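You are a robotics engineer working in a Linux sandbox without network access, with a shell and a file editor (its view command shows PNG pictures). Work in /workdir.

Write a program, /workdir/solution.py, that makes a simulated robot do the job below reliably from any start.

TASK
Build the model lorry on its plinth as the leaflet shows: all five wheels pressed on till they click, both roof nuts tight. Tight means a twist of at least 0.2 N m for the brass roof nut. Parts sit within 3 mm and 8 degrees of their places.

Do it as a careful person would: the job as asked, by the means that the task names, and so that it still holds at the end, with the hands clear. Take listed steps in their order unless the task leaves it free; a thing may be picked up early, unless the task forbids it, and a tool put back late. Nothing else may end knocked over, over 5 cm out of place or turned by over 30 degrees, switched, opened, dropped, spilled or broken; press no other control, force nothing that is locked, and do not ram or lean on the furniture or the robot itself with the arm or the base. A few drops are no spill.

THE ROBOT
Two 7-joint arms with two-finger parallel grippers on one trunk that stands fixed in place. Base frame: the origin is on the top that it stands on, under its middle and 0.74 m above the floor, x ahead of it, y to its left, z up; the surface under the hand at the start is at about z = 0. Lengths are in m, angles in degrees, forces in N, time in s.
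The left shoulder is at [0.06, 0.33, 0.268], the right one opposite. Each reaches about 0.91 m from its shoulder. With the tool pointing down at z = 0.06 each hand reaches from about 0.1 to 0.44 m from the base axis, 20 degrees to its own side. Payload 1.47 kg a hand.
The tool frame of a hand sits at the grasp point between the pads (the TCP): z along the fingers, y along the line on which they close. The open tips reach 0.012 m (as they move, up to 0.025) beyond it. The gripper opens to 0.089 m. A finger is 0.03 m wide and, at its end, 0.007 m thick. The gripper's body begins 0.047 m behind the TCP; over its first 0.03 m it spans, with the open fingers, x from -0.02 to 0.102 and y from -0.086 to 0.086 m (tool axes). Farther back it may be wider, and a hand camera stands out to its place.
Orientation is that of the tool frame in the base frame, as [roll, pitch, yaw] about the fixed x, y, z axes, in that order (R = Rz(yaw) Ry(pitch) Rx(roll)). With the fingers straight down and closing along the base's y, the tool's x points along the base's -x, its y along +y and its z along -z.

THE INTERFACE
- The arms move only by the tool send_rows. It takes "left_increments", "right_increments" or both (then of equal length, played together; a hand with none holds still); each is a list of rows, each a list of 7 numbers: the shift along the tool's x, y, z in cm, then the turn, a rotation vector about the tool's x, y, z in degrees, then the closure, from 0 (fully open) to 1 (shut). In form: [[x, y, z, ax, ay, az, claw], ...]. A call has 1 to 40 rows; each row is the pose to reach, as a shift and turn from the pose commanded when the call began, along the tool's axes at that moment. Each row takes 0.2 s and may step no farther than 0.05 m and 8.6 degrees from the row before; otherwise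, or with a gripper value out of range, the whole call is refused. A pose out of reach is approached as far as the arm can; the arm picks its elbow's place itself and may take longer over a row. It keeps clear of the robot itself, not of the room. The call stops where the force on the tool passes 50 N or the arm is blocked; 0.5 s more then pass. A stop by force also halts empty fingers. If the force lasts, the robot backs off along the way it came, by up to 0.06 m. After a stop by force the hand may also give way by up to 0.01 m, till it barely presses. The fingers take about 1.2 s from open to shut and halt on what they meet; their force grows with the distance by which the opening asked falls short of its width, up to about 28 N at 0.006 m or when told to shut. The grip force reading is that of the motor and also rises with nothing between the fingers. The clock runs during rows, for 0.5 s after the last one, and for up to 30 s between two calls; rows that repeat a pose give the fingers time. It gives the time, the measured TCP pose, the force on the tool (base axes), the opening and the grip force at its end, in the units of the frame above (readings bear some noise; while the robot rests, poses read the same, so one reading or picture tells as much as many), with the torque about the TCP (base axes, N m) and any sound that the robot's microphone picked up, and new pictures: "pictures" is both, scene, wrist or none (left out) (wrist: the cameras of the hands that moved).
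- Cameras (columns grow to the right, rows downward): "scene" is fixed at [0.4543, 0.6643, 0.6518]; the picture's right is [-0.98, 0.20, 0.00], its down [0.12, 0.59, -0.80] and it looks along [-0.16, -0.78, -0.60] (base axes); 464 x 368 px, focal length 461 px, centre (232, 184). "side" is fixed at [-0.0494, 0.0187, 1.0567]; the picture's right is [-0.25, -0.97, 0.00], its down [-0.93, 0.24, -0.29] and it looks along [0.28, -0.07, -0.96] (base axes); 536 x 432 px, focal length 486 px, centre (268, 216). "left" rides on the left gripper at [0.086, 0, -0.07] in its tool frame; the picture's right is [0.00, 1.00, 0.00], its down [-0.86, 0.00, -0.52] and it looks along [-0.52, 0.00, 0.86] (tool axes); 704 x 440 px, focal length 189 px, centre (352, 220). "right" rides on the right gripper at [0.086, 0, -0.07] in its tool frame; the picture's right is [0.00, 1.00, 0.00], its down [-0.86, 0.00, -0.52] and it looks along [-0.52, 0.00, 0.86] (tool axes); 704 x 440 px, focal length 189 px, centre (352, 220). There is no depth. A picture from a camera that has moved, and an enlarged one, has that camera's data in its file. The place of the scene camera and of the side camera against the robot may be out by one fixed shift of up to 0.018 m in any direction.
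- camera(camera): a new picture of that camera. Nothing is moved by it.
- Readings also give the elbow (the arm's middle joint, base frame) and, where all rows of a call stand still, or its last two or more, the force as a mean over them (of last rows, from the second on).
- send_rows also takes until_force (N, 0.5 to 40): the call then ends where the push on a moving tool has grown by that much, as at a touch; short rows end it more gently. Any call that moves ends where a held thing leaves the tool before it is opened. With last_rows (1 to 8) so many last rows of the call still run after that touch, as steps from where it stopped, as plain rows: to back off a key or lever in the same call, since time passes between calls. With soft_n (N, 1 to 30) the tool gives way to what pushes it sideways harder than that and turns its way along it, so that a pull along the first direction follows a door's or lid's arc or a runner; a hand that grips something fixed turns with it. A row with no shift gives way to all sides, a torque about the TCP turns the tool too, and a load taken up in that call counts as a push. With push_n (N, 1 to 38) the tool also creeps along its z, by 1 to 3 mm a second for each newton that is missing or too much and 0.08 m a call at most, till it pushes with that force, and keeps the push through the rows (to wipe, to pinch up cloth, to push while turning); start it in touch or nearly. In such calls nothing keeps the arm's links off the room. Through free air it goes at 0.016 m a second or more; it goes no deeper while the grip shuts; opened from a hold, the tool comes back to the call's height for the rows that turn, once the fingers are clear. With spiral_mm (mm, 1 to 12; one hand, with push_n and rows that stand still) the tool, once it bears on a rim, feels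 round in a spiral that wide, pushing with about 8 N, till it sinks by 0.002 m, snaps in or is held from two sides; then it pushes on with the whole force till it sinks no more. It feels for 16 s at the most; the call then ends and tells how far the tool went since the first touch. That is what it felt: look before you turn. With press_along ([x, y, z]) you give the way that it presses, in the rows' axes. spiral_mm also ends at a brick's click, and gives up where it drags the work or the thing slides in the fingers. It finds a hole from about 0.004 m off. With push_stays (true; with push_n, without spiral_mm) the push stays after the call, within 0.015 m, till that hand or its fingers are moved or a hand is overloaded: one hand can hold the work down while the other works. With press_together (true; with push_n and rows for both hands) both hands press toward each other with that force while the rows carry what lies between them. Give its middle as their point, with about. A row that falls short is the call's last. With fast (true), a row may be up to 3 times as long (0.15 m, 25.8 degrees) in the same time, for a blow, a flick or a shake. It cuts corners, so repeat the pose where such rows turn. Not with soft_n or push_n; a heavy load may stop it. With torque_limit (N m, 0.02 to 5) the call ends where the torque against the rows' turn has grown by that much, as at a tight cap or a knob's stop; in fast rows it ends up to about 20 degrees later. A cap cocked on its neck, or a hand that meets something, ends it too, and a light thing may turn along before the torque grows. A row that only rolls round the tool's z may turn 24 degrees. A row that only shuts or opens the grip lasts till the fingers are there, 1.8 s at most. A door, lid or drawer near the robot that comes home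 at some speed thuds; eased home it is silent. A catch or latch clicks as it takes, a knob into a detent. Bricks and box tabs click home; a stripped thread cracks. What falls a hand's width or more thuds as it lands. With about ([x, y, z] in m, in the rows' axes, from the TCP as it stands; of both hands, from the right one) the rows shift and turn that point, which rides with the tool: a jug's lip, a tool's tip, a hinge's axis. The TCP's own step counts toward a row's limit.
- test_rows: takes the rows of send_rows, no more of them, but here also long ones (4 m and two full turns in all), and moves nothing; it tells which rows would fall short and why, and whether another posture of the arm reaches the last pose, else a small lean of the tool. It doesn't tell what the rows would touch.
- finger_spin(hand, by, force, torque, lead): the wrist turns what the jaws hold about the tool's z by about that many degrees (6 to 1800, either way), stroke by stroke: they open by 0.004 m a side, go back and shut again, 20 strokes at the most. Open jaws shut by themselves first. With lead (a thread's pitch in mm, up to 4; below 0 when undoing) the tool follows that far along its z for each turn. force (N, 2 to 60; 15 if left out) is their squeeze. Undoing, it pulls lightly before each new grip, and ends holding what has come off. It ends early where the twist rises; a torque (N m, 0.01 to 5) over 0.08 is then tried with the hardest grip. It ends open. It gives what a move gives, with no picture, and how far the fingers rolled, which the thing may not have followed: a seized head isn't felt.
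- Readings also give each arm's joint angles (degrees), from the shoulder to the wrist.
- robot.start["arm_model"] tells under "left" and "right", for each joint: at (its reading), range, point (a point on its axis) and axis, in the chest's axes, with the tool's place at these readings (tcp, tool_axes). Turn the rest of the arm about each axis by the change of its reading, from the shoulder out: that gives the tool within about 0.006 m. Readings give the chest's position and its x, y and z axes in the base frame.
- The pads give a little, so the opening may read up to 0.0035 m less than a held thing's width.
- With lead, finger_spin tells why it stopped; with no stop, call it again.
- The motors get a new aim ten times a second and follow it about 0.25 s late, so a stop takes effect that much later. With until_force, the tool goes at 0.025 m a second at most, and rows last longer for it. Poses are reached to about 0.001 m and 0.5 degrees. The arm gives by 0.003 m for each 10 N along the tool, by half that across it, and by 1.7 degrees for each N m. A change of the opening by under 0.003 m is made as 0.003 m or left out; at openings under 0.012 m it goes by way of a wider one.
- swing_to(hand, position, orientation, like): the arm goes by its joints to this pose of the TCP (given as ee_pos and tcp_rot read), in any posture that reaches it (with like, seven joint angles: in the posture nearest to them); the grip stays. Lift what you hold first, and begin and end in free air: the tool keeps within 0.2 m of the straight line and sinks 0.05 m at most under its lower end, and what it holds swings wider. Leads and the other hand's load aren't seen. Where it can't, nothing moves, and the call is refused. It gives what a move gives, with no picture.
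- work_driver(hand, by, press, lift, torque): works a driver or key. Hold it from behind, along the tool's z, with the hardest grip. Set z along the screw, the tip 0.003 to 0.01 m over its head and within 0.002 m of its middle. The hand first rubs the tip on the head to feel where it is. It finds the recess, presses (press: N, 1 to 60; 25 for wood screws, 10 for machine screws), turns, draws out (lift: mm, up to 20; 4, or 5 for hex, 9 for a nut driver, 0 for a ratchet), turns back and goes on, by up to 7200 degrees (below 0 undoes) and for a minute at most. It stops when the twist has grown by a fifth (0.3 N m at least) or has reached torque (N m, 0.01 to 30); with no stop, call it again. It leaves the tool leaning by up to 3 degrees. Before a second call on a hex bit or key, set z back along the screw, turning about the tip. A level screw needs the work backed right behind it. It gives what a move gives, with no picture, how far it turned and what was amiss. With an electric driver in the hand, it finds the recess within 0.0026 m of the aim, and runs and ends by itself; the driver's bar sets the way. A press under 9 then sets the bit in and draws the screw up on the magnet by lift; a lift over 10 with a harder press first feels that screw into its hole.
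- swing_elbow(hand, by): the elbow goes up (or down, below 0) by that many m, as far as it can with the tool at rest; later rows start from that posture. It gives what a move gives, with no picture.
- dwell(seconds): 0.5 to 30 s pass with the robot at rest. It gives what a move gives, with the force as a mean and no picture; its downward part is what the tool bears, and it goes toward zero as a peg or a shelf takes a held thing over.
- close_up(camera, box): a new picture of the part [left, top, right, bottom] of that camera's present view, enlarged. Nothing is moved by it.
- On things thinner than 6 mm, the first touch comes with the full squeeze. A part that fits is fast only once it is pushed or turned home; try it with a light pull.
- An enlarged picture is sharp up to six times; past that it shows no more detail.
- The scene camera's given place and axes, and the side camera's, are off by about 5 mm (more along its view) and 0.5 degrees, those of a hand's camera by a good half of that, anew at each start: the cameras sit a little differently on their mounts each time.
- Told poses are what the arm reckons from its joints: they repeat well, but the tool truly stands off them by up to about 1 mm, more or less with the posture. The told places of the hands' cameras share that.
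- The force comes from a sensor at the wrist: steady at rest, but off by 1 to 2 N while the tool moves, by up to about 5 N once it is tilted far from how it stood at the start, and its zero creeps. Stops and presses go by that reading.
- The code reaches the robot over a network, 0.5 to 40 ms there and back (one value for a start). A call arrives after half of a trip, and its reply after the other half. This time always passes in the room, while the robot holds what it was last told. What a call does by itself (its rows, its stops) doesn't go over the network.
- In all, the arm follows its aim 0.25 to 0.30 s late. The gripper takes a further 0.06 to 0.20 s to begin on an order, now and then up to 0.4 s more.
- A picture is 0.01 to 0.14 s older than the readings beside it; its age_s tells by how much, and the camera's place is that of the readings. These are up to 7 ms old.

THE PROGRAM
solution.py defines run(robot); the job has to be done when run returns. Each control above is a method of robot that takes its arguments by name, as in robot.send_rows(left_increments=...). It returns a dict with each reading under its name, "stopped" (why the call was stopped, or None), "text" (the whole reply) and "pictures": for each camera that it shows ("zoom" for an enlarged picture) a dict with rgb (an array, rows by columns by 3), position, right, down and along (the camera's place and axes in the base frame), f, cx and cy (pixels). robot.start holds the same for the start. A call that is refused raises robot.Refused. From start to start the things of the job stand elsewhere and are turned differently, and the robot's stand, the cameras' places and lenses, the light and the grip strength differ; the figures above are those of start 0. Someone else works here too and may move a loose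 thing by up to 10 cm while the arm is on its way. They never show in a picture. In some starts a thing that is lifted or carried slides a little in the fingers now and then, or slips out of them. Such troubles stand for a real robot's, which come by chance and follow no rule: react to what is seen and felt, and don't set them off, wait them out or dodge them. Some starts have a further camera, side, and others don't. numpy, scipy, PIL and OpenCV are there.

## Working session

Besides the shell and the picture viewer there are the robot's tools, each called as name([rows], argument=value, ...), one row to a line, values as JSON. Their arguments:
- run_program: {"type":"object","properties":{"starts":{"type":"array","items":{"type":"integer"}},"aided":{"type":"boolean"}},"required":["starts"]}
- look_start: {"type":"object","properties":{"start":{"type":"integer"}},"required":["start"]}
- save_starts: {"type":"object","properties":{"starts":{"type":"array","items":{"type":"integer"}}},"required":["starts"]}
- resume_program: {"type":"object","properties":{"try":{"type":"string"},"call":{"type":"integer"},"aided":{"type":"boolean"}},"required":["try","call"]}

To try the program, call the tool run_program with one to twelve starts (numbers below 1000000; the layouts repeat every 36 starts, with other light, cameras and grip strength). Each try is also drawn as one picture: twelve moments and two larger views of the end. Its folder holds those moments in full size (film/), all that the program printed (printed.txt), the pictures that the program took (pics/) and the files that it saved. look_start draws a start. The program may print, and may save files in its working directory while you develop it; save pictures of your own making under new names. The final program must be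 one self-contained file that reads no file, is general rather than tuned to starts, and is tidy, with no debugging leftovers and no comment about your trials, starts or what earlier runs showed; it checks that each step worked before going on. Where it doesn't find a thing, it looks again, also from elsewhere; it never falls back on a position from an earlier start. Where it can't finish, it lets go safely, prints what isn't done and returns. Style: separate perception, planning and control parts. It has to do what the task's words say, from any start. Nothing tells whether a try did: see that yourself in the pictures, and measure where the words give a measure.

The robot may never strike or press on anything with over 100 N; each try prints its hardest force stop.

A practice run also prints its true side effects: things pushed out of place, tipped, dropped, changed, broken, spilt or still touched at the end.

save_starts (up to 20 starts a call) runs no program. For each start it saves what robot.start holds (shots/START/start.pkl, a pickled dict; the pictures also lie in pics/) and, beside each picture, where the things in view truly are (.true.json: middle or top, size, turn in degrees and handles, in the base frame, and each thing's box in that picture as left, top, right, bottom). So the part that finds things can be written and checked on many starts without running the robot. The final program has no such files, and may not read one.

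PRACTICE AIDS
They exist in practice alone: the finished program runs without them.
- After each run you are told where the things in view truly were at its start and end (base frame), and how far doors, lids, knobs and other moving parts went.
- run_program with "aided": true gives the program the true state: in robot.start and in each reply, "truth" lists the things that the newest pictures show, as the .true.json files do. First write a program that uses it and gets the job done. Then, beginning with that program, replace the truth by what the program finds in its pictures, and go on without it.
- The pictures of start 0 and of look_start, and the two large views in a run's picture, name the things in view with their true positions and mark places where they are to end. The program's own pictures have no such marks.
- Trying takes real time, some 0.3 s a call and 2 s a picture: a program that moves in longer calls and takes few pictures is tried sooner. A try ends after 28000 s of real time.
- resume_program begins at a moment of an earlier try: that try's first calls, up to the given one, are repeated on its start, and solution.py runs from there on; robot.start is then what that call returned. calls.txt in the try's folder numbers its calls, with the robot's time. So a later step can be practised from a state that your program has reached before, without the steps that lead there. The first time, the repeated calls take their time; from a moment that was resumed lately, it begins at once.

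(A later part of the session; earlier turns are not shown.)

run_program(starts=[45,38,51,60,37,69,10,22,5,11,63,43], aided=true)

```text
start 45: the program ran to its end; ended at 1167 s after 767 calls; force stops 0; side effects: none; picture: runs/036_start45/film.png
truly, at the start (base frame, m): lorry chassis middle [0.22, -0.372, 0.067], turned -81.0 degrees; small clockwork unit middle [0.471, -0.276, 0.019], turned -36.0 degrees; teal bonnet middle [0.354, -0.419, 0.016], turned 79.0 degrees; brass radiator middle [0.566, -0.107, 0.021], turned -31.0 degrees; red cab seat middle [0.448, -0.062, 0.02], turned -47.0 degrees; cream cab roof middle [0.439, -0.455, 0.005], turned 15.0 degrees; wooden load bed middle [0.458, -0.666, 0.025], turned -177.0 degrees; teal sideboard middle [0.235, -0.644, 0.024], turned -84.0 degrees; teal sideboard middle [0.271, -0.64, 0.024], turned -84.0 degrees; cream tailboard middle [0.307, -0.636, 0.024], turned -84.0 degrees; lorry wheel middle [0.267, -0.107, 0.026], turned -67.0 degrees; lorry wheel middle [0.296, -0.177, 0.026], turned -67.0 degrees; lorry wheel middle [0.309, -0.089, 0.026], turned -67.0 degrees; lorry wheel middle [0.338, -0.159, 0.026], turned -67.0 degrees; steering wheel middle [0.311, -0.014, 0.005], turned 142.0 degrees; brass roof nut middle [0.36, -0.49, 0.007], turned 40.0 degrees
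truly, at the end (base frame, m): lorry chassis middle [0.338, -0.412, 0.067], turned -111.0 degrees; small clockwork unit middle [0.368, -0.334, 0.075], turned -111.0 degrees; teal bonnet middle [0.368, -0.334, 0.072], turned 69.0 degrees; brass radiator middle [0.377, -0.31, 0.077], turned 70.0 degrees; red cab seat middle [0.341, -0.405, 0.076], turned -111.0 degrees; cream cab roof middle [0.348, -0.387, 0.119], turned -21.0 degrees; wooden load bed middle [0.316, -0.472, 0.081], turned -111.0 degrees; teal sideboard middle [0.297, -0.459, 0.076], turned -111.0 degrees; teal sideboard middle [0.34, -0.475, 0.076], turned -111.0 degrees; cream tailboard middle [0.301, -0.513, 0.076], turned -21.0 degrees; lorry wheel middle [0.329, -0.32, 0.045], turned -111.0 degrees; lorry wheel middle [0.275, -0.463, 0.045], turned -111.0 degrees; lorry wheel middle [0.406, -0.349, 0.045], turned -111.0 degrees; lorry wheel middle [0.353, -0.492, 0.045], turned -111.0 degrees; steering wheel middle [0.354, -0.371, 0.093], turned 121.0 degrees; brass roof nut middle [0.324, -0.378, 0.13], turned -165.0 degrees
At the wheel: the bonnet slipped from the right hand.
At the roof: the roof slipped from the right hand.
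The lorry is built.

start 38: the program ran to its end; ended at 1147 s after 730 calls; force stops 0; side effects: none; picture: runs/036_start38/film.png
truly, at the start (base frame, m): lorry chassis middle [0.31, -0.35, 0.067], turned -90.0 degrees; small clockwork unit middle [0.425, -0.041, 0.019], turned 126.0 degrees; teal bonnet middle [0.184, -0.372, 0.016], turned 86.0 degrees; brass radiator middle [0.353, 0.028, 0.021], turned 164.0 degrees; red cab seat middle [0.411, -0.243, 0.02], turned 62.0 degrees; cream cab roof middle [0.423, -0.374, 0.005], turned 128.0 degrees; wooden load bed middle [0.401, -0.604, 0.025], turned -98.0 degrees; teal sideboard middle [0.064, -0.471, 0.024], turned -97.0 degrees; teal sideboard middle [0.099, -0.476, 0.024], turned -97.0 degrees; cream tailboard middle [0.135, -0.48, 0.024], turned -97.0 degrees; lorry wheel middle [0.204, -0.091, 0.026], turned -96.0 degrees; lorry wheel middle [0.196, -0.167, 0.026], turned -96.0 degrees; lorry wheel middle [0.25, -0.096, 0.026], turned -96.0 degrees; lorry wheel middle [0.242, -0.171, 0.026], turned -96.0 degrees; steering wheel middle [0.509, -0.067, 0.005], turned 157.0 degrees; brass roof nut middle [0.509, -0.694, 0.007], turned -128.0 degrees
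truly, at the end (base frame, m): lorry chassis middle [0.33, -0.368, 0.067], turned -90.0 degrees; small clockwork unit middle [0.329, -0.285, 0.075], turned 90.0 degrees; teal bonnet middle [0.329, -0.285, 0.072], turned -90.0 degrees; brass radiator middle [0.329, -0.258, 0.077], turned 90.0 degrees; red cab seat middle [0.329, -0.36, 0.076], turned -90.0 degrees; cream cab roof middle [0.329, -0.341, 0.119], turned -180.0 degrees; wooden load bed middle [0.33, -0.431, 0.081], turned -90.0 degrees; teal sideboard middle [0.352, -0.426, 0.076], turned -90.0 degrees; teal sideboard middle [0.306, -0.425, 0.076], turned -90.0 degrees; cream tailboard middle [0.329, -0.475, 0.076], turned -180.0 degrees; lorry wheel middle [0.288, -0.285, 0.045], turned -90.0 degrees; lorry wheel middle [0.371, -0.438, 0.045], turned 90.0 degrees; lorry wheel middle [0.288, -0.438, 0.045], turned -90.0 degrees; lorry wheel middle [0.371, -0.285, 0.045], turned -90.0 degrees; steering wheel middle [0.33, -0.324, 0.093], turned 64.0 degrees; brass roof nut middle [0.304, -0.341, 0.13], turned 12.0 degrees
At the wheel: the right hand did not arrive: stopped in row 2 (right hand): the force on the tool changed by as much as was asked; the commanded pose now lies on the row's line, as far along as the tool got.
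At the wheel: the roof has been moved.
At the sideboard: the sideboard is not as it was in the hand.
The lorry is built.

start 51: the program ran to its end; ended at 372 s after 227 calls; force stops 0; side effects: none; picture: runs/036_start51/film.png
truly, at the start (base frame, m): lorry chassis middle [0.21, 0.0, 0.067], turned -90.0 degrees; small clockwork unit middle [0.028, 0.209, 0.019], turned 90.0 degrees; teal bonnet middle [-0.04, 0.112, 0.016], turned 179.0 degrees; brass radiator middle [0.405, 0.32, 0.021], turned 36.0 degrees; red cab seat middle [0.068, 0.064, 0.02], turned 119.0 degrees; cream cab roof middle [0.333, 0.033, 0.005], turned -98.0 degrees; wooden load bed middle [0.257, -0.402, 0.025], turned -59.0 degrees; teal sideboard middle [0.173, -0.264, 0.024], turned -81.0 degrees; teal sideboard middle [0.209, -0.258, 0.024], turned -81.0 degrees; cream tailboard middle [0.244, -0.252, 0.024], turned -81.0 degrees; lorry wheel middle [0.222, 0.317, 0.026], turned -104.0 degrees; lorry wheel middle [0.203, 0.243, 0.026], turned -104.0 degrees; lorry wheel middle [0.267, 0.306, 0.026], turned -104.0 degrees; lorry wheel middle [0.248, 0.232, 0.026], turned -104.0 degrees; steering wheel middle [0.306, 0.159, 0.005], turned 55.0 degrees; brass roof nut middle [0.316, -0.131, 0.007], turned 28.0 degrees
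truly, at the end (base frame, m): lorry chassis middle [0.21, 0.0, 0.067], turned -90.0 degrees; small clockwork unit middle [0.028, 0.209, 0.019], turned 90.0 degrees; teal bonnet middle [-0.04, 0.112, 0.016], turned 179.0 degrees; brass radiator middle [0.405, 0.32, 0.021], turned 36.0 degrees; red cab seat middle [0.068, 0.064, 0.02], turned 119.0 degrees; cream cab roof middle [0.333, 0.033, 0.005], turned -98.0 degrees; wooden load bed middle [0.257, -0.402, 0.025], turned -59.0 degrees; teal sideboard middle [0.173, -0.264, 0.024], turned -81.0 degrees; teal sideboard middle [0.209, -0.258, 0.024], turned -81.0 degrees; cream tailboard middle [0.244, -0.252, 0.024], turned -81.0 degrees; lorry wheel middle [0.251, -0.07, 0.045], turned -90.0 degrees; lorry wheel middle [0.168, -0.07, 0.045], turned -90.0 degrees; lorry wheel middle [0.251, 0.083, 0.045], turned -90.0 degrees; lorry wheel middle [0.168, 0.083, 0.045], turned 90.0 degrees; steering wheel middle [0.306, 0.159, 0.005], turned 55.0 degrees; brass roof nut middle [0.316, -0.131, 0.007], turned 28.0 degrees
At the wheel: no way for the right arm.
At the wheel: no way for the right arm.
At the clockwork unit: no way for the left arm.
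At the clockwork unit: no way for the left arm.
At the clockwork unit: no way for the left arm.
At the clockwork unit: no way for the left arm.
At the clockwork unit: no way for the left arm.
At the clockwork unit: no way for the left arm.
At the clockwork unit: no way for the left arm.
At the clockwork unit: no way for the left arm.
At the clockwork unit: no way for the left arm.
At the clockwork unit: no way for the left arm.
At the clockwork unit: no way for the left arm.
At the clockwork unit: no way for the left arm.
At the clockwork unit: no way for the left arm.
At the clockwork unit: no way for the left arm.
At the clockwork unit: no way for the left arm.
At the clockwork unit: no way for the left arm.
At the clockwork unit: no way for the left arm.
At the clockwork unit: no way for the left arm.
At the clockwork unit: no way for the left arm.
At the clockwork unit: no way for the left arm.
At the clockwork unit: no way for the left arm.
At the clockwork unit: no way for the left arm.
At the clockwork unit: no way for the left arm.
At the clockwork unit: no way for the left arm.
Not done: clockwork unit, radiator, bonnet, steering wheel, seat, load bed, tailboard, sideboard, sideboard, roof, nut, nut.

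start 60: the program ran to its end; ended at 795 s after 468 calls; force stops 0; side effects: none; picture: runs/036_start60/film.png
truly, at the start (base frame, m): lorry chassis middle [0.221, -0.062, 0.067], turned 167.0 degrees; small clockwork unit middle [0.314, 0.275, 0.019], turned 98.0 degrees; teal bonnet middle [0.242, 0.094, 0.016], turned 171.0 degrees; brass radiator middle [0.389, -0.001, 0.021], turned -15.0 degrees; red cab seat middle [0.455, 0.329, 0.02], turned -167.0 degrees; cream cab roof middle [0.439, 0.106, 0.005], turned 107.0 degrees; wooden load bed middle [0.365, -0.368, 0.025], turned 163.0 degrees; teal sideboard middle [0.187, -0.298, 0.024], turned -74.0 degrees; teal sideboard middle [0.222, -0.288, 0.024], turned -74.0 degrees; cream tailboard middle [0.256, -0.278, 0.024], turned -74.0 degrees; lorry wheel middle [0.075, 0.226, 0.026], turned -93.0 degrees; lorry wheel middle [0.072, 0.15, 0.026], turned -93.0 degrees; lorry wheel middle [0.121, 0.224, 0.026], turned -93.0 degrees; lorry wheel middle [0.118, 0.148, 0.026], turned -93.0 degrees; steering wheel middle [0.309, 0.062, 0.005], turned 22.0 degrees; brass roof nut middle [0.463, -0.038, 0.007], turned 154.0 degrees
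truly, at the end (base frame, m): lorry chassis middle [0.221, -0.063, 0.067], turned 167.0 degrees; small clockwork unit middle [0.314, 0.275, 0.019], turned 98.0 degrees; teal bonnet middle [0.242, 0.094, 0.016], turned 171.0 degrees; brass radiator middle [0.389, -0.001, 0.021], turned -15.0 degrees; red cab seat middle [0.455, 0.329, 0.02], turned -167.0 degrees; cream cab roof middle [0.439, 0.106, 0.005], turned 107.0 degrees; wooden load bed middle [0.365, -0.368, 0.025], turned 163.0 degrees; teal sideboard middle [0.187, -0.298, 0.024], turned -74.0 degrees; teal sideboard middle [0.222, -0.288, 0.024], turned -74.0 degrees; cream tailboard middle [0.256, -0.278, 0.024], turned -74.0 degrees; lorry wheel middle [0.074, 0.226, 0.026], turned -92.0 degrees; lorry wheel middle [0.291, -0.133, 0.023], turned -165.0 degrees; lorry wheel middle [0.326, 0.175, 0.022], turned -90.0 degrees; lorry wheel middle [0.312, -0.041, 0.045], turned -13.0 degrees; steering wheel middle [0.309, 0.062, 0.005], turned 22.0 degrees; brass roof nut middle [0.463, -0.038, 0.007], turned 154.0 degrees
row 2 (left hand): the force on the tool changed by as much as was asked; the commanded pose now lies on the row's line, as far along as the tool got.
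At the wheel: the left hand did not arrive: stopped in row 2 (left hand): the force on the tool changed by as much as was asked; the commanded pose now lies on the row's line, as far along as the tool got.
At the wheel: the wheel is not where it was.
At the wheel: the left hand did not arrive: stopped in row 2 (left hand): the force on the tool changed by as much as was asked; the commanded pose now lies on the row's line, as far along as the tool got.
At the wheel: the left hand did not arrive: stopped in row 2 (left hand): the force on the tool changed by as much as was asked; the commanded pose now lies on the row's line, as far along as the tool got.
At the wheel: the left hand did not arrive: stopped in row 2 (left hand): the force on the tool changed by as much as was asked; the commanded pose now lies on the row's line, as far along as the tool got.
At the wheel: the right hand did not arrive: stopped in row 2 (right hand): the force on the tool changed by as much as was asked; the commanded pose now lies on the row's line, as far along as the tool got.
At the wheel: the right hand did not arrive: stopped in row 2 (right hand): the force on the tool changed by as much as was asked; the commanded pose now lies on the row's line, as far along as the tool got.
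At the wheel: the right hand did not arrive: stopped in row 2 (right hand): the force on the tool changed by as much as was asked; the commanded pose now lies on the row's line, as far along as the tool got.
At the wheel: no way for the right arm.
At the wheel: the right hand cannot get down there.
At the wheel: the left hand did not arrive: stopped in row 2 (left hand): the force on the tool changed by as much as was asked; the commanded pose now lies on the row's line, as far along as the tool got.
At the wheel: the left hand did not arrive: stopped in row 2 (left hand): the force on the tool changed by as much as was asked; the commanded pose now lies on the row's line, as far along as the tool got.
At the wheel: the left hand did not arrive: stopped in row 2 (left hand): the force on the tool changed by as much as was asked; the commanded pose now lies on the row's line, as far along as the tool got.
Not done: wheel, wheel, wheel, clockwork unit, radiator, bonnet, steering wheel, seat, load bed, tailboard, sideboard, sideboard, roof, nut, nut.

start 37: the simulator could not run this start; take another

start 69: the program ran to its end; ended at 997 s after 704 calls; force stops 0; side effects: none; picture: runs/036_start69/film.png
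truly, at the start (base frame, m): lorry chassis middle [0.21, -0.517, 0.067], turned 170.0 degrees; small clockwork unit middle [0.194, -0.049, 0.019], turned 115.0 degrees; teal bonnet middle [0.345, -0.343, 0.016], turned -81.0 degrees; brass radiator middle [0.608, -0.107, 0.021], turned 86.0 degrees; red cab seat middle [0.185, -0.278, 0.02], turned -36.0 degrees; cream cab roof middle [0.271, -0.331, 0.005], turned 82.0 degrees; wooden load bed middle [0.459, -0.523, 0.025], turned -83.0 degrees; teal sideboard middle [0.144, -0.682, 0.024], turned -83.0 degrees; teal sideboard middle [0.18, -0.678, 0.024], turned -83.0 degrees; cream tailboard middle [0.216, -0.673, 0.024], turned -83.0 degrees; lorry wheel middle [0.386, -0.19, 0.026], turned -94.0 degrees; lorry wheel middle [0.38, -0.266, 0.026], turned -94.0 degrees; lorry wheel middle [0.432, -0.194, 0.026], turned -94.0 degrees; lorry wheel middle [0.426, -0.27, 0.026], turned -94.0 degrees; steering wheel middle [0.468, -0.415, 0.005], turned 93.0 degrees; brass roof nut middle [0.389, -0.46, 0.007], turned -40.0 degrees
truly, at the end (base frame, m): lorry chassis middle [0.293, -0.575, 0.067], turned 155.0 degrees; small clockwork unit middle [0.369, -0.61, 0.075], turned -25.0 degrees; teal bonnet middle [0.369, -0.61, 0.072], turned 155.0 degrees; brass radiator middle [0.392, -0.621, 0.077], turned -25.0 degrees; red cab seat middle [0.301, -0.578, 0.076], turned 155.0 degrees; cream cab roof middle [0.318, -0.586, 0.119], turned 65.0 degrees; wooden load bed middle [0.236, -0.548, 0.081], turned 155.0 degrees; teal sideboard middle [0.252, -0.53, 0.076], turned -25.0 degrees; teal sideboard middle [0.232, -0.571, 0.076], turned -25.0 degrees; cream tailboard middle [0.197, -0.529, 0.076], turned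 65.0 degrees; lorry wheel middle [0.212, -0.583, 0.045], turned 155.0 degrees; lorry wheel middle [0.351, -0.647, 0.045], turned 155.0 degrees; lorry wheel middle [0.247, -0.507, 0.045], turned -25.0 degrees; lorry wheel middle [0.386, -0.572, 0.045], turned 155.0 degrees; steering wheel middle [0.333, -0.593, 0.093], turned 128.0 degrees; brass roof nut middle [0.307, -0.61, 0.13], turned -70.0 degrees
At the nut: the nut is not where it was.
The lorry is built.

start 10: the program ran to its end; ended at 1072 s after 716 calls; force stops 0; side effects: none; picture: runs/036_start10/film.png
truly, at the start (base frame, m): lorry chassis middle [0.359, -0.021, 0.067], turned 90.0 degrees; small clockwork unit middle [0.174, 0.148, 0.019], turned 180.0 degrees; teal bonnet middle [0.372, 0.193, 0.016], turned -85.0 degrees; brass radiator middle [0.285, 0.167, 0.021], turned 35.0 degrees; red cab seat middle [0.362, 0.306, 0.02], turned -58.0 degrees; cream cab roof middle [0.138, 0.019, 0.005], turned -2.0 degrees; wooden load bed middle [0.316, -0.409, 0.025], turned 175.0 degrees; teal sideboard middle [0.205, -0.217, 0.024], turned -87.0 degrees; teal sideboard middle [0.241, -0.215, 0.024], turned -87.0 degrees; cream tailboard middle [0.277, -0.213, 0.024], turned -87.0 degrees; lorry wheel middle [0.215, 0.326, 0.026], turned -86.0 degrees; lorry wheel middle [0.22, 0.25, 0.026], turned -86.0 degrees; lorry wheel middle [0.261, 0.329, 0.026], turned -86.0 degrees; lorry wheel middle [0.266, 0.253, 0.026], turned -86.0 degrees; steering wheel middle [0.136, 0.254, 0.005], turned 173.0 degrees; brass roof nut middle [0.447, -0.17, 0.007], turned -173.0 degrees
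truly, at the end (base frame, m): lorry chassis middle [0.359, -0.021, 0.067], turned 90.0 degrees; small clockwork unit middle [0.359, -0.104, 0.075], turned 90.0 degrees; teal bonnet middle [0.36, -0.104, 0.072], turned -90.0 degrees; brass radiator middle [0.359, -0.13, 0.077], turned 90.0 degrees; red cab seat middle [0.359, -0.029, 0.076], turned 90.0 degrees; cream cab roof middle [0.359, -0.048, 0.119], turned 0.0 degrees; wooden load bed middle [0.359, 0.042, 0.081], turned 90.0 degrees; teal sideboard middle [0.336, 0.036, 0.076], turned -90.0 degrees; teal sideboard middle [0.382, 0.036, 0.076], turned -90.0 degrees; cream tailboard middle [0.359, 0.086, 0.076], turned 1.0 degrees; lorry wheel middle [0.317, 0.049, 0.045], turned 90.0 degrees; lorry wheel middle [0.4, 0.049, 0.045], turned 90.0 degrees; lorry wheel middle [0.318, -0.104, 0.045], turned 90.0 degrees; lorry wheel middle [0.401, -0.104, 0.045], turned -90.0 degrees; steering wheel middle [0.359, -0.065, 0.093], turned -156.0 degrees; brass roof nut middle [0.333, -0.048, 0.13], turned 60.0 degrees
At the wheel: the right arm was stopped: stopped (right hand): the arm was blocked (forearm on something outside); the commanded pose is now the measured one.
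At the wheel: the right arm was stopped: stopped (right hand): the arm was blocked (forearm on something outside); the commanded pose is now the measured one.
At the load bed: the load bed is not as it was in the hand.
At the load bed: the load bed is not as it was in the hand.
At the load bed: the load bed is not as it was in the hand.
The lorry is built.

start 22: the program ran to its end; ended at 1682 s after 1234 calls; force stops 2, the hardest at 69 N; side effects: none; picture: runs/036_start22/film.png
truly, at the start (base frame, m): lorry chassis middle [0.241, -0.039, 0.067], turned 165.0 degrees; small clockwork unit middle [0.141, 0.109, 0.019], turned -27.0 degrees; teal bonnet middle [0.365, 0.355, 0.016], turned -34.0 degrees; brass radiator middle [0.504, 0.377, 0.021], turned -155.0 degrees; red cab seat middle [0.36, 0.239, 0.02], turned -48.0 degrees; cream cab roof middle [0.332, 0.123, 0.005], turned 125.0 degrees; wooden load bed middle [0.24, -0.372, 0.025], turned -96.0 degrees; teal sideboard middle [0.093, -0.212, 0.024], turned -86.0 degrees; teal sideboard middle [0.129, -0.209, 0.024], turned -86.0 degrees; cream tailboard middle [0.165, -0.206, 0.024], turned -86.0 degrees; lorry wheel middle [0.235, 0.317, 0.026], turned -99.0 degrees; lorry wheel middle [0.224, 0.242, 0.026], turned -99.0 degrees; lorry wheel middle [0.281, 0.31, 0.026], turned -99.0 degrees; lorry wheel middle [0.269, 0.235, 0.026], turned -99.0 degrees; steering wheel middle [0.029, 0.169, 0.005], turned 136.0 degrees; brass roof nut middle [0.56, -0.309, 0.007], turned 77.0 degrees
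truly, at the end (base frame, m): lorry chassis middle [0.239, -0.039, 0.067], turned 165.0 degrees; small clockwork unit middle [0.32, -0.061, 0.075], turned -15.0 degrees; teal bonnet middle [0.319, -0.061, 0.072], turned -17.0 degrees; brass radiator middle [0.345, -0.067, 0.077], turned -14.0 degrees; red cab seat middle [0.247, -0.041, 0.076], turned 165.0 degrees; cream cab roof middle [0.257, -0.042, 0.122], turned 51.0 degrees; wooden load bed middle [0.178, -0.023, 0.081], turned 166.0 degrees; teal sideboard middle [0.179, -0.047, 0.076], turned 167.0 degrees; teal sideboard middle [0.19, -0.002, 0.076], turned 166.0 degrees; cream tailboard middle [0.136, -0.012, 0.076], turned -104.0 degrees; lorry wheel middle [0.161, -0.061, 0.045], turned 165.0 degrees; lorry wheel middle [0.182, 0.019, 0.045], turned -15.0 degrees; lorry wheel middle [0.309, -0.1, 0.045], turned 165.0 degrees; lorry wheel middle [0.33, -0.02, 0.045], turned -15.0 degrees; steering wheel middle [0.282, -0.05, 0.093], turned 105.0 degrees; brass roof nut middle [0.266, 0.101, 0.074], turned 107.0 degrees
 steering wheel: no way for the right arm.
At the steering wheel: the right hand cannot get down there.
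At the steering wheel: the right arm was stopped: stopped (right hand): the arm was blocked (upper arm on something outside); the commanded pose is now the measured one.
At the steering wheel: the right hand cannot get down there.
At the steering wheel: the right hand cannot get down there.
At the steering wheel: the right hand cannot get down there.
At the steering wheel: the right hand cannot get down there.
At the steering wheel: the right arm was stopped: stopped (right hand): the arm was blocked (upper arm on something outside); the commanded pose is now the measured one.
At the steering wheel: no way for the right arm.
At the steering wheel: the right hand cannot get down there.
At the steering wheel: no way for the left arm.
At the steering wheel: the right hand cannot get down there.
At the steering wheel: no way for the right arm.
At the seat: the seat is not where it was.
At the sideboard: the sideboard is not as it was in the hand.
At the sideboard: the sideboard is not as it was in the hand.
At the nut: the fingers missed the nut.
At the nut: the right arm was stopped: stopped (right hand): the force on the tool passed its limit at 50 N (the readings are from after the stop); the commanded pose is now the measured one.
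At the nut: the right hand did not arrive: None.
At the nut: the right hand did not arrive: None.
At the nut: the right hand did not arrive: stopped in row 7 (right hand): the force on the tool passed its limit at 69 N (the readings are from after the stop); the commanded pose is now the measured one.
At the nut: the right hand did not arrive: None.
At the nut: the right hand did not arrive: None.
At the nut: the right hand did not arrive: None.
At the nut: the chassis has been moved.
At the nut: the chassis has been moved.
At the nut: the chassis has been moved.
At the nut: the chassis has been moved.
At the nut: the chassis has been moved.
At the nut: the chassis has been moved.
At the nut: the nut slipped from the right hand.
At the nut: the right hand did not arrive: None.
At the nut: the right hand did not arrive: None.
At the nut: the right hand did not arrive: None.
At the nut: the right hand did not arrive: None.
At the nut: the nut is not where it was.
At the nut: the nut is not where it was.
At the nut: the nut has been moved.
At the nut: the nut has been moved.
At the nut: the nut has been moved.
Not done: nut, nut.

start 5: the program ran to its end; ended at 1463 s after 1146 calls; force stops 0; side effects: none; picture: runs/036_start5/film.png
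truly, at the start (base frame, m): lorry chassis middle [0.332, -0.376, 0.067], turned 89.0 degrees; small clockwork unit middle [0.565, -0.099, 0.019], turned -20.0 degrees; teal bonnet middle [0.425, -0.117, 0.016], turned -91.0 degrees; brass radiator middle [0.431, -0.441, 0.021], turned 118.0 degrees; red cab seat middle [0.493, -0.059, 0.02], turned 43.0 degrees; cream cab roof middle [0.501, -0.416, 0.005], turned -94.0 degrees; wooden load bed middle [0.468, -0.558, 0.025], turned 34.0 degrees; teal sideboard middle [0.222, -0.569, 0.024], turned -97.0 degrees; teal sideboard middle [0.258, -0.573, 0.024], turned -97.0 degrees; cream tailboard middle [0.294, -0.578, 0.024], turned -97.0 degrees; lorry wheel middle [0.278, -0.093, 0.026], turned -94.0 degrees; lorry wheel middle [0.273, -0.169, 0.026], turned -94.0 degrees; lorry wheel middle [0.324, -0.097, 0.026], turned -94.0 degrees; lorry wheel middle [0.319, -0.172, 0.026], turned -94.0 degrees; steering wheel middle [0.21, -0.351, 0.005], turned -30.0 degrees; brass roof nut middle [0.354, -0.692, 0.007], turned 102.0 degrees
truly, at the end (base frame, m): lorry chassis middle [0.347, -0.393, 0.067], turned 76.0 degrees; small clockwork unit middle [0.327, -0.474, 0.075], turned -103.0 degrees; teal bonnet middle [0.327, -0.474, 0.072], turned -104.0 degrees; brass radiator middle [0.321, -0.5, 0.077], turned 76.0 degrees; cream cab roof middle [0.34, -0.42, 0.119], turned -14.0 degrees; wooden load bed middle [0.362, -0.332, 0.081], turned 75.0 degrees; teal sideboard middle [0.383, -0.343, 0.076], turned -105.0 degrees; teal sideboard middle [0.338, -0.332, 0.076], turned -104.0 degrees; cream tailboard middle [0.373, -0.289, 0.076], turned -14.0 degrees; lorry wheel middle [0.287, -0.464, 0.045], turned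 -104.0 degrees; lorry wheel middle [0.404, -0.335, 0.045], turned 76.0 degrees; lorry wheel middle [0.323, -0.315, 0.045], turned 76.0 degrees; lorry wheel middle [0.368, -0.483, 0.045], turned -104.0 degrees; steering wheel middle [0.337, -0.436, 0.093], turned 16.0 degrees; brass roof nut middle [0.366, -0.425, 0.13], turned -19.0 degrees; brass roof nut middle [0.339, -0.806, 0.007], turned 98.0 degrees
At the wheel: the nut has been moved.
At the clockwork unit: the clockwork unit is not where it was.
At the radiator: the radiator slipped from the right hand.
At the seat: the nut has been moved.
At the nut: the nut is not where it was.
At the nut: the fingers missed the nut.
At the nut: the nut is not where it was.
At the nut: the nut is not where it was.
At the nut: the nut is not where it was.
At the nut: the nut is not where it was.
At the nut: the fingers missed the nut.
At the nut: the nut is not where it was.
At the nut: the nut slipped from the left hand.
At the nut: the fingers missed the nut.
At the nut: the fingers missed the nut.
At the nut: the nut is not where it was.
At the nut: the fingers missed the nut.
At the nut: the nut is not where it was.
At the nut: the fingers missed the nut.
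At the nut: the fingers missed the nut.
At the nut: the nut is not where it was.
At the nut: the fingers missed the nut.
At the nut: the nut is not where it was.
At the nut: the nut is not where it was.
At the nut: the fingers missed the nut.
At the nut: the nut is not where it was.
At the nut: the fingers missed the nut.
At the nut: the nut is not where it was.
Not done: nut.

start 11: the program ran to its end; ended at 1357 s after 956 calls; force stops 9, the hardest at 60 N; side effects: none; picture: runs/036_start11/film.png
truly, at the start (base frame, m): lorry chassis middle [0.36, -0.05, 0.067], turned -90.0 degrees; small clockwork unit middle [0.372, 0.277, 0.019], turned -174.0 degrees; teal bonnet middle [0.28, 0.219, 0.016], turned 98.0 degrees; brass radiator middle [0.467, 0.059, 0.021], turned -19.0 degrees; red cab seat middle [0.411, 0.205, 0.02], turned 150.0 degrees; cream cab roof middle [0.675, -0.329, 0.005], turned 8.0 degrees; wooden load bed middle [0.45, -0.408, 0.025], turned -41.0 degrees; teal sideboard middle [0.178, -0.173, 0.024], turned -76.0 degrees; teal sideboard middle [0.213, -0.165, 0.024], turned -76.0 degrees; cream tailboard middle [0.248, -0.156, 0.024], turned -76.0 degrees; lorry wheel middle [0.115, 0.194, 0.026], turned -77.0 degrees; lorry wheel middle [0.132, 0.12, 0.026], turned -77.0 degrees; lorry wheel middle [0.16, 0.205, 0.026], turned -77.0 degrees; lorry wheel middle [0.177, 0.131, 0.026], turned -77.0 degrees; steering wheel middle [0.128, -0.004, 0.005], turned -53.0 degrees; brass roof nut middle [0.566, -0.33, 0.007], turned 43.0 degrees
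truly, at the end (base frame, m): lorry chassis middle [0.348, -0.053, 0.067], turned -94.0 degrees; small clockwork unit middle [0.354, 0.029, 0.075], turned 86.0 degrees; teal bonnet middle [0.354, 0.029, 0.072], turned 86.0 degrees; brass radiator middle [0.356, 0.057, 0.077], turned 86.0 degrees; red cab seat middle [0.349, -0.045, 0.076], turned -94.0 degrees; cream cab roof middle [0.35, -0.026, 0.119], turned 176.0 degrees; wooden load bed middle [0.344, -0.116, 0.081], turned -94.0 degrees; teal sideboard middle [0.321, -0.108, 0.076], turned -93.0 degrees; teal sideboard middle [0.367, -0.111, 0.076], turned -94.0 degrees; cream tailboard middle [0.341, -0.159, 0.076], turned -3.0 degrees; lorry wheel middle [0.385, -0.126, 0.045], turned -94.0 degrees; lorry wheel middle [0.396, 0.027, 0.045], turned -94.0 degrees; lorry wheel middle [0.302, -0.12, 0.045], turned 86.0 degrees; lorry wheel middle [0.313, 0.033, 0.045], turned -94.0 degrees; steering wheel middle [0.352, -0.009, 0.093], turned -27.0 degrees; brass roof nut middle [0.325, -0.024, 0.13], turned 156.0 degrees
ight hand did not arrive: stopped in row 5 (right hand): the force on the tool passed its limit at 50 N (the readings are from after the stop); the commanded pose is now the measured one.
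At the nut: the right hand did not arrive: stopped in row 5 (right hand): the force on the tool passed its limit at 50 N (the readings are from after the stop); the commanded pose is now the measured one.
At the nut: the right hand did not arrive: None.
At the nut: the right hand did not arrive: None.
At the nut: the right hand did not arrive: None.
At the nut: the right hand did not arrive: None.
At the nut: the left hand did not arrive: None.
At the nut: the left hand did not arrive: None.
At the nut: the left hand did not arrive: None.
At the nut: the left hand did not arrive: None.
At the nut: the left hand did not arrive: None.
At the nut: the left hand did not arrive: None.
At the nut: the right hand did not arrive: None.
At the nut: the right hand did not arrive: None.
At the nut: the right hand did not arrive: None.
At the nut: the right hand did not arrive: None.
At the nut: the left hand did not arrive: stopped in row 5 (left hand): the force on the tool passed its limit at 50 N (the readings are from after the stop); the commanded pose is now the measured one.
At the nut: the left hand did not arrive: stopped in row 5 (left hand): the force on the tool passed its limit at 50 N (the readings are from after the stop); the commanded pose is now the measured one.
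At the nut: the left hand did not arrive: stopped in row 5 (left hand): the force on the tool passed its limit at 50 N (the readings are from after the stop); the commanded pose is now the measured one.
At the nut: the left hand did not arrive: stopped in row 5 (left hand): the force on the tool passed its limit at 50 N (the readings are from after the stop); the commanded pose is now the measured one.
At the nut: the left hand did not arrive: None.
At the nut: the left hand did not arrive: stopped in row 5 (left hand): the force on the tool passed its limit at 50 N (the readings are from after the stop); the commanded pose is now the measured one.
At the nut: the right hand did not arrive: None.
At the nut: the right hand did not arrive: None.
At the nut: the left hand did not arrive: None.
At the nut: the left hand did not arrive: stopped in row 5 (left hand): the force on the tool passed its limit at 60 N (the readings are from after the stop); the commanded pose is now the measured one.
Not done: nut.

start 63: the program ran to its end; ended at 1128 s after 743 calls; force stops 0; side effects: none; picture: runs/036_start63/film.png
truly, at the start (base frame, m): lorry chassis middle [0.207, -0.485, 0.067], turned -20.0 degrees; small clockwork unit middle [0.463, -0.317, 0.019], turned -6.0 degrees; teal bonnet middle [0.55, -0.203, 0.016], turned -59.0 degrees; brass radiator middle [0.414, -0.13, 0.021], turned -72.0 degrees; red cab seat middle [0.266, -0.068, 0.02], turned 1.0 degrees; cream cab roof middle [0.447, -0.42, 0.005], turned 80.0 degrees; wooden load bed middle [0.082, -0.654, 0.025], turned 116.0 degrees; teal sideboard middle [0.289, -0.678, 0.024], turned -102.0 degrees; teal sideboard middle [0.324, -0.686, 0.024], turned -102.0 degrees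; cream tailboard middle [0.359, -0.694, 0.024], turned -102.0 degrees; lorry wheel middle [0.237, -0.174, 0.026], turned -102.0 degrees; lorry wheel middle [0.221, -0.248, 0.026], turned -102.0 degrees; lorry wheel middle [0.282, -0.183, 0.026], turned -102.0 degrees; lorry wheel middle [0.266, -0.257, 0.026], turned -102.0 degrees; steering wheel middle [0.401, -0.266, 0.005], turned -135.0 degrees; brass roof nut middle [0.379, -0.458, 0.007], turned 107.0 degrees
truly, at the end (base frame, m): lorry chassis middle [0.326, -0.545, 0.067], turned -19.0 degrees; small clockwork unit middle [0.249, -0.517, 0.075], turned -20.0 degrees; teal bonnet middle [0.249, -0.517, 0.072], turned 161.0 degrees; brass radiator middle [0.223, -0.508, 0.077], turned -20.0 degrees; red cab seat middle [0.319, -0.542, 0.076], turned -20.0 degrees; cream cab roof middle [0.301, -0.536, 0.119], turned 71.0 degrees; wooden load bed middle [0.387, -0.566, 0.081], turned -19.0 degrees; teal sideboard middle [0.374, -0.585, 0.076], turned -19.0 degrees; teal sideboard middle [0.389, -0.542, 0.076], turned -20.0 degrees; cream tailboard middle [0.428, -0.58, 0.076], turned -109.0 degrees; lorry wheel middle [0.262, -0.478, 0.045], turned -19.0 degrees; lorry wheel middle [0.406, -0.529, 0.045], turned 161.0 degrees; lorry wheel middle [0.234, -0.556, 0.045], turned 161.0 degrees; lorry wheel middle [0.379, -0.607, 0.045], turned 161.0 degrees; steering wheel middle [0.285, -0.53, 0.093], turned -3.0 degrees; brass roof nut middle [0.309, -0.511, 0.13], turned 84.0 degrees
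At the steering wheel: the steering wheel is not where it was.
At the steering wheel: the steering wheel is not where it was.
The lorry is built.

start 43: the program ran to its end; ended at 951 s after 662 calls; force stops 0; side effects: none; picture: runs/036_start43/film.png
truly, at the start (base frame, m): lorry chassis middle [0.37, -0.39, 0.067], turned 77.0 degrees; small clockwork unit middle [0.442, -0.14, 0.019], turned 22.0 degrees; teal bonnet middle [0.585, -0.103, 0.016], turned 147.0 degrees; brass radiator middle [0.309, -0.191, 0.021], turned -74.0 degrees; red cab seat middle [0.502, -0.349, 0.02], turned -106.0 degrees; cream cab roof middle [0.499, -0.46, 0.005], turned -94.0 degrees; wooden load bed middle [0.388, -0.72, 0.025], turned 98.0 degrees; teal sideboard middle [0.177, -0.619, 0.024], turned -110.0 degrees; teal sideboard middle [0.21, -0.632, 0.024], turned -110.0 degrees; cream tailboard middle [0.244, -0.645, 0.024], turned -110.0 degrees; lorry wheel middle [0.158, -0.138, 0.026], turned -78.0 degrees; lorry wheel middle [0.174, -0.212, 0.026], turned -78.0 degrees; lorry wheel middle [0.203, -0.128, 0.026], turned -78.0 degrees; lorry wheel middle [0.219, -0.202, 0.026], turned -78.0 degrees; steering wheel middle [0.431, -0.08, 0.005], turned 59.0 degrees; brass roof nut middle [0.235, -0.433, 0.007], turned -96.0 degrees
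truly, at the end (base frame, m): lorry chassis middle [0.365, -0.387, 0.067], turned 79.0 degrees; small clockwork unit middle [0.35, -0.469, 0.075], turned -101.0 degrees; teal bonnet middle [0.35, -0.469, 0.072], turned 79.0 degrees; brass radiator middle [0.344, -0.495, 0.077], turned 79.0 degrees; red cab seat middle [0.364, -0.395, 0.076], turned 79.0 degrees; cream cab roof middle [0.361, -0.414, 0.119], turned -11.0 degrees; wooden load bed middle [0.377, -0.325, 0.081], turned 78.0 degrees; teal sideboard middle [0.398, -0.336, 0.076], turned -101.0 degrees; teal sideboard middle [0.353, -0.326, 0.076], turned -102.0 degrees; cream tailboard middle [0.386, -0.282, 0.076], turned 168.0 degrees; lorry wheel middle [0.419, -0.326, 0.045], turned 79.0 degrees; lorry wheel middle [0.338, -0.311, 0.045], turned 79.0 degrees; lorry wheel middle [0.39, -0.477, 0.045], turned -101.0 degrees; lorry wheel middle [0.309, -0.461, 0.045], turned 79.0 degrees; steering wheel middle [0.357, -0.43, 0.093], turned -72.0 degrees; brass roof nut middle [0.335, -0.409, 0.13], turned -96.0 degrees
The lorry is built.
```

```bash
cd /workdir
grep -v "measure\|grip\| out " runs/036_start51/log.txt | cut -c1-230 | sed -n 14,62p
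```

```text
31   identify 0.72 load bed [ 256. -401.    0.] [0. 0. 1.] |
49 STEP 0 wheel clock 53.7 real 156
49   plan wheel [248. 233.  26.] to chassis w 43.3 tip [ 0. -8.  8.] total 0.64 right lean 0 [71 25  0 87  0 68 85] cost 0.01 ret 0.00 sweep 0
63   put right lean 0 [  77   -8    0  128    0   59 -103] cost 0.28 ret 0.00 sweep 0
79   put right lean 21 [ 83  -8   0 131 -25  57   7] cost 0.04 ret 0.00 sweep 0
89    ! send_rows None snap
90   squeezed 54.7 1 [2.9 1.6 0.6]
93 STEP 1 wheel clock 125.6 real 341
93   plan wheel [266. 306.  26.] to chassis w 43.3 tip [ 0. -8.  8.] total 0.44 right lean 0 [71 44  0 56  0 80 86] cost 0.02 ret 0.00 sweep 0
105   put right lean 0 [ 64   0   0 121   0  60  64] cost 0.19 ret 0.00 sweep 0
120   put right lean 21 [ 58   6   0 113  18  74 141] cost 0.03 ret 0.00 sweep 0
130    ! send_rows None snap
131   squeezed 54.3 1 [-2.5 -2.1  2.8]
134 STEP 2 wheel clock 178.9 real 445
134   plan wheel [203. 243.  26.] to chassis w 43.3 tip [ 0. -4.  9.] total 1.94 right lean 15 [71 25  0 87 16 70 79] cost 0.99 ret 0.00 sweep 0
145   put right lean 15 [ 11 -42  40 146  35  84  31] cost 0.67 ret 0.00 sweep 0
160   put left lean 21 [-83 -11   0 134  25  57  -7] cost 0.16 ret 0.00 sweep 0
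173    ! send_rows None snap
174   squeezed 54.7 1 [ 0.8 -0.1  1. ]
177 STEP 3 wheel clock 248.7 real 606
177   plan wheel [222. 318.  25.] to chassis w 43.3 tip [ 0. -8.  8.] total 1.62 right lean 0 [70 49  0 48  0 83 84] cost 1.05 ret 0.06 sweep 0
180 SETBACK no way for the right arm
180   plan wheel [222. 318.  25.] to chassis w 43.3 tip [ 0. -8.  8.] total 2.57 right lean 0 [70 49  0 48  0 83 84] cost 2.15 ret 0.06 sweep 0
180 SETBACK no way for the right arm
180   plan wheel [222. 318.  25.] to chassis w 43.3 tip [ 0. -3.  9.] total 2.87 right lean 30 [  64   49    0   51   29   87 -105] cost 1.17 ret 0.00 sweep 0
192   put right lean 30 [  38   -5    0  126   18   84 -148] cost 0.62 ret 0.00 sweep 0
207   put left lean 21 [-57   4   0 116 -18  73  40] cost 0.17 ret 0.00 sweep 0
220    ! send_rows None snap
221   squeezed 54.7 1 [-1.7  0.5  1.8]
224 STEP 4 clockwork unit clock 332.9 real 760
224   plan clockwork unit [ 29. 210.  18.] to TABLE [ 450. -337.    0.] w 33.8 tip [  0. -11.  18.] total 6.90 left lean 45 [-143  -30    0  152   25   96   30] cost 3.01 ret 0.06 sweep 0
225 SETBACK no way for the left arm
225   plan clockwork unit [ 29. 210.  18.] to TABLE [ 450. -337.    0.] w 33.8 tip [  0. -11.  18.] total 8.00 left lean 45 [-143  -30    0  152   25   96   30] cost 4.11 ret 0.06 sweep 0
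225 SETBACK no way for the left arm
225   plan clockwork unit [ 29. 210.  18.] to TABLE [ 450. -337.    0.] w 33.8 tip [  0. -11.  18.] total 9.10 left lean 45 [-143  -30    0  152   25   96   30] cost 5.21 ret 0.06 sweep 0
225 SETBACK no way for the left arm
225   plan clockwork unit [ 29. 210.  18.] to TABLE [ 450. -337.    0.] w 33.8 tip [  0. -11.  18.] total 10.20 left lean 45 [-143  -30    0  152   25   96   30] cost 6.31 ret 0.06 sweep 0
225 SETBACK no way for the left arm
225   plan clockwork unit [ 29. 210.  18.] to TABLE [ 450. -337.    0.] w 33.8 tip [  0. -11.  18.] total 11.30 left lean 45 [-143  -30    0  152   25   96   30] cost 7.41 ret 0.06 sweep 0
225 SETBACK no way for the left arm
225   plan clockwork unit [ 29. 210.  18.] to TABLE [ 450. -337.    0.] w 33.8 tip [  0. -11.  18.] total 12.40 left lean 45 [-143  -30    0  152   25   96   30] cost 8.51 ret 0.06 sweep 0
225 SETBACK no way for the left arm
225   plan clockwork unit [ 29. 210.  18.] to TABLE [ 450. -337.    0.] w 33.8 tip [  0. -11.  18.] total 13.50 left lean 45 [-143  -30    0  152   25   96   30] cost 9.61 ret 0.06 sweep 0
225 SETBACK no way for the left arm
225   plan clockwork unit [ 29. 210.  18.] to TABLE [ 450. -337.    0.] w 33.8 tip [  0. -11.  18.] total 14.60 left lean 45 [-143  -30    0  152   25   96   30] cost 10.71 ret 0.06 sweep 0
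225 SETBACK no way for the left arm
225   plan clockwork unit [ 29. 210.  18.] to TABLE [ 450. -337.    0.] w 33.8 tip [  0. -11.  18.] total 15.70 left lean 45 [-143  -30    0  152   25   96   30] cost 11.81 ret 0.06 sweep 0
225 SETBACK no way for the left arm
225   plan clockwork unit [ 29. 210.  18.] to TABLE [ 450. -337.    0.] w 33.8 tip [  0. -11.  18.] total 16.80 left lean 45 [-143  -30    0  152   25   96   30] cost 12.91 ret 0.06 sweep 0
```

```bash
cd /workdir && grep -v "measure\|grip\| out \|identify" runs/036_start60/log.txt | cut -c1-200 | sed -n 3,75p
```

```text
46 STEP 0 wheel clock 51.8 real 156
46   plan wheel [117. 147.  26.] to chassis w 43.3 tip [ 0. -8.  8.] total 1.35 right lean 0 [ 82   3   0 116   0  61  85] cost 0.76 ret 0.00 sweep 0
58   put right lean 0 [ 50 -13   0 134   0  59 -27] cost 0.22 ret 0.00 sweep 0
73   put right lean 21 [  53   -2    0  120   -8   81 -111] cost 0.03 ret 0.00 sweep 0
77   forgot load bed
77 SETBACK the load bed has been moved
80   put right lean 21 [  53   -2    0  120   -8   81 -111] cost 0.01 ret 0.00 sweep 0
89    ! send_rows None snap
90   squeezed 54.8 1 [-0.9 -1.6  3.7]
93 STEP 1 wheel clock 141.0 real 453
93   plan wheel rack [ 97. 188.   6.] to TABLE [123. 161.   0.] w 80.0 tip [4. 0. 6.] total 2.51 left lean 15 [ -10  -36  -49  145  163  -73 -131] cost 1.67 ret 0.00 sweep 0
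98    REFUSED swing_to [  10.  -36.   49.  145. -163.  -73.  131.] it found no way there; nothing moved
99    REFUSED swing_to [  10.  -36.   49.  145. -163.  -73.  131.] it found no way there; nothing moved
100    REFUSED swing_to [  10.  -36.   49.  145. -163.  -73.  131.] it found no way there; nothing moved
101    REFUSED swing_to [  10.  -36.   49.  145. -163.  -73.  131.] it found no way there; nothing moved
102    REFUSED swing_to [  10.  -36.   49.  145. -163.  -73.  131.] it found no way there; nothing moved
103    REFUSED swing_to [  10.  -36.   49.  145. -163.  -73.  131.] it found no way there; nothing moved
103 SETBACK no way for the left arm
103   plan wheel [ 72. 151.  26.] to chassis w 43.3 tip [ 0. -4. -7.] total 2.88 left lean 30 [-51 -46   0 158 -22  89 137] cost 1.84 ret 0.00 sweep 0
114   put left lean 30 [ -72   34    0   72   15   99 -150] cost 0.47 ret 0.00 sweep 0
115 SETBACK the wheel slipped from the left hand
122   plan wheel [ 73. 151.  26.] to chassis w 13.0 tip [ 11. -10.   0.] total 2.68 right lean 30 [ 88 -15   0 149  -1  17   2] cost 0.97 ret 0.00 sweep 0
133   put right lean 0 [ -6 -41  40 147  27  69  29] cost 0.20 ret 0.00 sweep 0
148 SETBACK the wheel is not where it was
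158   put left lean 21 [-68  20   0  92  12  85 122] cost 0.56 ret 0.00 sweep 0
168 SETBACK the left hand did not arrive: stopped in row 2 (left hand): the force on the tool changed by as much as was asked; the commanded pose now lies on the row's line, as far along as the tool g
168   put left lean 21 [-68  20   0  93  12  85 -58] cost 0.86 ret 0.00 sweep 0
177 SETBACK the left hand did not arrive: stopped in row 2 (left hand): the force on the tool changed by as much as was asked; the commanded pose now lies on the row's line, as far along as the tool g
177   put right lean 21 [-13 -55  40 157  55  70   9] cost 1.78 ret 0.00 sweep 0
188 SETBACK the right hand did not arrive: stopped in row 2 (right hand): the force on the tool changed by as much as was asked; the commanded pose now lies on the row's line, as far along as the tool
188   put left lean 21 [-68  20   0  92  12  85 -58] cost 2.45 ret 0.00 sweep 0
199 SETBACK the left hand did not arrive: stopped in row 2 (left hand): the force on the tool changed by as much as was asked; the commanded pose now lies on the row's line, as far along as the tool g
199   put left lean 21 [-68  20   0  92  12  85 122] cost 2.76 ret 0.00 sweep 0
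208 SETBACK the left hand did not arrive: stopped in row 2 (left hand): the force on the tool changed by as much as was asked; the commanded pose now lies on the row's line, as far along as the tool g
208   put right lean 21 [  45  -12  -15  133 -163  -46   32] cost 3.58 ret 0.00 sweep 0
224   squeezed 54.5 0 [-1.2  2.6  4.1]
227   squeezed 54.5 0 [0.2 1.6 0.3]
230   squeezed 54.5 0 [ 0.6  0.2 -0.1]
233 SETBACK the wheel is not where it was
251   plan wheel [122. 223.  26.] to chassis w 43.3 tip [0. 6. 3.] total 3.34 left lean 47 [-37 -15   0 140 -15 100 143] cost 1.35 ret 0.06 sweep 0
263   put left lean 45 [ -75   50    0   51   23  119 -148] cost 1.12 ret 0.00 sweep 0
264    REFUSED swing_to [ 75.  50.  -0.  51. -23. 119. 148.] it found no way there; nothing moved
264    REFUSED swing_to [ 55.  17.   1.  96.  -4. 109.   2.] it found no way there; nothing moved
272 SETBACK the left hand did not arrive: stopped in row 2 (left hand): the force on the tool changed by as much as was asked; the commanded pose now lies on the row's line, as far along as the tool g
272   put left lean 45 [ -75   50    0   51   22  119 -148] cost 2.11 ret 0.00 sweep 0
279 SETBACK the left hand did not arrive: stopped in row 2 (left hand): the force on the tool changed by as much as was asked; the commanded pose now lies on the row's line, as far along as the tool g
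279   put left lean 45 [ -75   50    0   51   22  119 -148] cost 3.22 ret 0.00 sweep 0
286 SETBACK the left hand did not arrive: stopped in row 2 (left hand): the force on the tool changed by as much as was asked; the commanded pose now lies on the row's line, as far along as the tool g
286   put left lean 47 [-37 -15   0 140 -15 100 142] cost 1.46 ret 0.06 sweep 0
287    REFUSED swing_to [  37.  -15.   -0.  140.   15.  100. -142.] it found no way there; nothing moved
288    REFUSED swing_to [  37.  -15.   -0.  140.   15.  100. -142.] it found no way there; nothing moved
325   plan wheel [121. 221.  29.] to chassis w 43.3 tip [ 0. -4. -7.] total 4.69 right lean 32 [  65    8    0  115   36   62 -136] cost 1.32 ret 0.06 sweep 0
339   put right lean 33 [-36 -53  40 155  61  92 -96] cost 2.56 ret 0.00 sweep 0
346 SETBACK the right hand did not arrive: stopped in row 2 (right hand): the force on the tool changed by as much as was asked; the commanded pose now lies on the row's line, as far along as the tool
346   put right lean 33 [-36 -53  40 155  61  92 -96] cost 3.67 ret 0.00 sweep 0
353 SETBACK the right hand did not arrive: stopped in row 2 (right hand): the force on the tool changed by as much as was asked; the commanded pose now lies on the row's line, as far along as the tool
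353   put right lean 33 [-36 -53  40 155  61  92 -96] cost 4.76 ret 0.00 sweep 0
360 SETBACK the right hand did not arrive: stopped in row 2 (right hand): the force on the tool changed by as much as was asked; the commanded pose now lies on the row's line, as far along as the tool
360   put right lean 30 [  74    8    0  114   31   70 -117] cost 1.37 ret 0.00 sweep 0
373   plan wheel [ 73. 150.  26.] to TABLE [325. 175.  22.] w 43.3 tip [ 0. -1.  3.] total 3.60 right lean 30 [  75    7    0  114   31   69 -117] cost 1.24 ret 0.00 sweep 0
374    REFUSED swing_to [  75.    7.    0.  114.   31.   69. -117.] it found no way there; nothing moved
375    REFUSED swing_to [  75.    7.    0.  114.   31.   69. -117.] it found no way there; nothing moved
376    REFUSED swing_to [  75.    7.    0.  114.   31.   69. -117.] it found no way there; nothing moved
377    REFUSED swing_to [  75.    7.    0.  114.   31.   69. -117.] it found no way there; nothing moved
378    REFUSED swing_to [  75.    7.    0.  114.   31.   69. -117.] it found no way there; nothing moved
379    REFUSED swing_to [  75.    7.    0.  114.   31.   69. -117.] it found no way there; nothing moved
379 SETBACK no way for the right arm
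379   plan wheel [ 73. 150.  26.] to TABLE [325. 175.  22.] w 13.0 tip [-7.  5.  0.] total 3.87 right lean 30 [ 89 -13   0 147  -2  16   3] cost 1.28 ret 0.00 sweep 0
382    ? right hand would fall short: row 1, 2, 3, 4, 5, 6 (row 1: the arm would meet the other arm; short by 0.019 m and 0.0 degrees; another posture of the arm reaches the last pose)
382 SETBACK the right hand cannot get down there
382   plan wheel [ 73. 150.  26.] to TABLE [325. 175.  22.] w 13.0 tip [-9.  6.  0.] total 4.64 left lean 0 [ -40  -32  -30  145  163  -64 -146] cost 1.04 ret 0.00 sweep 0
397   put left lean 0 [  62  -15  -82  121  163  -62 -101] cost 0.29 ret 0.00 sweep 0
407   plan wheel [325. 177.  22.] to chassis w 43.3 tip [  0. -11.   8.] total 0.42 left lean 0 [-29 -30   0 148   0  62 -30] cost 0.02 ret 0.00 sweep 0
```

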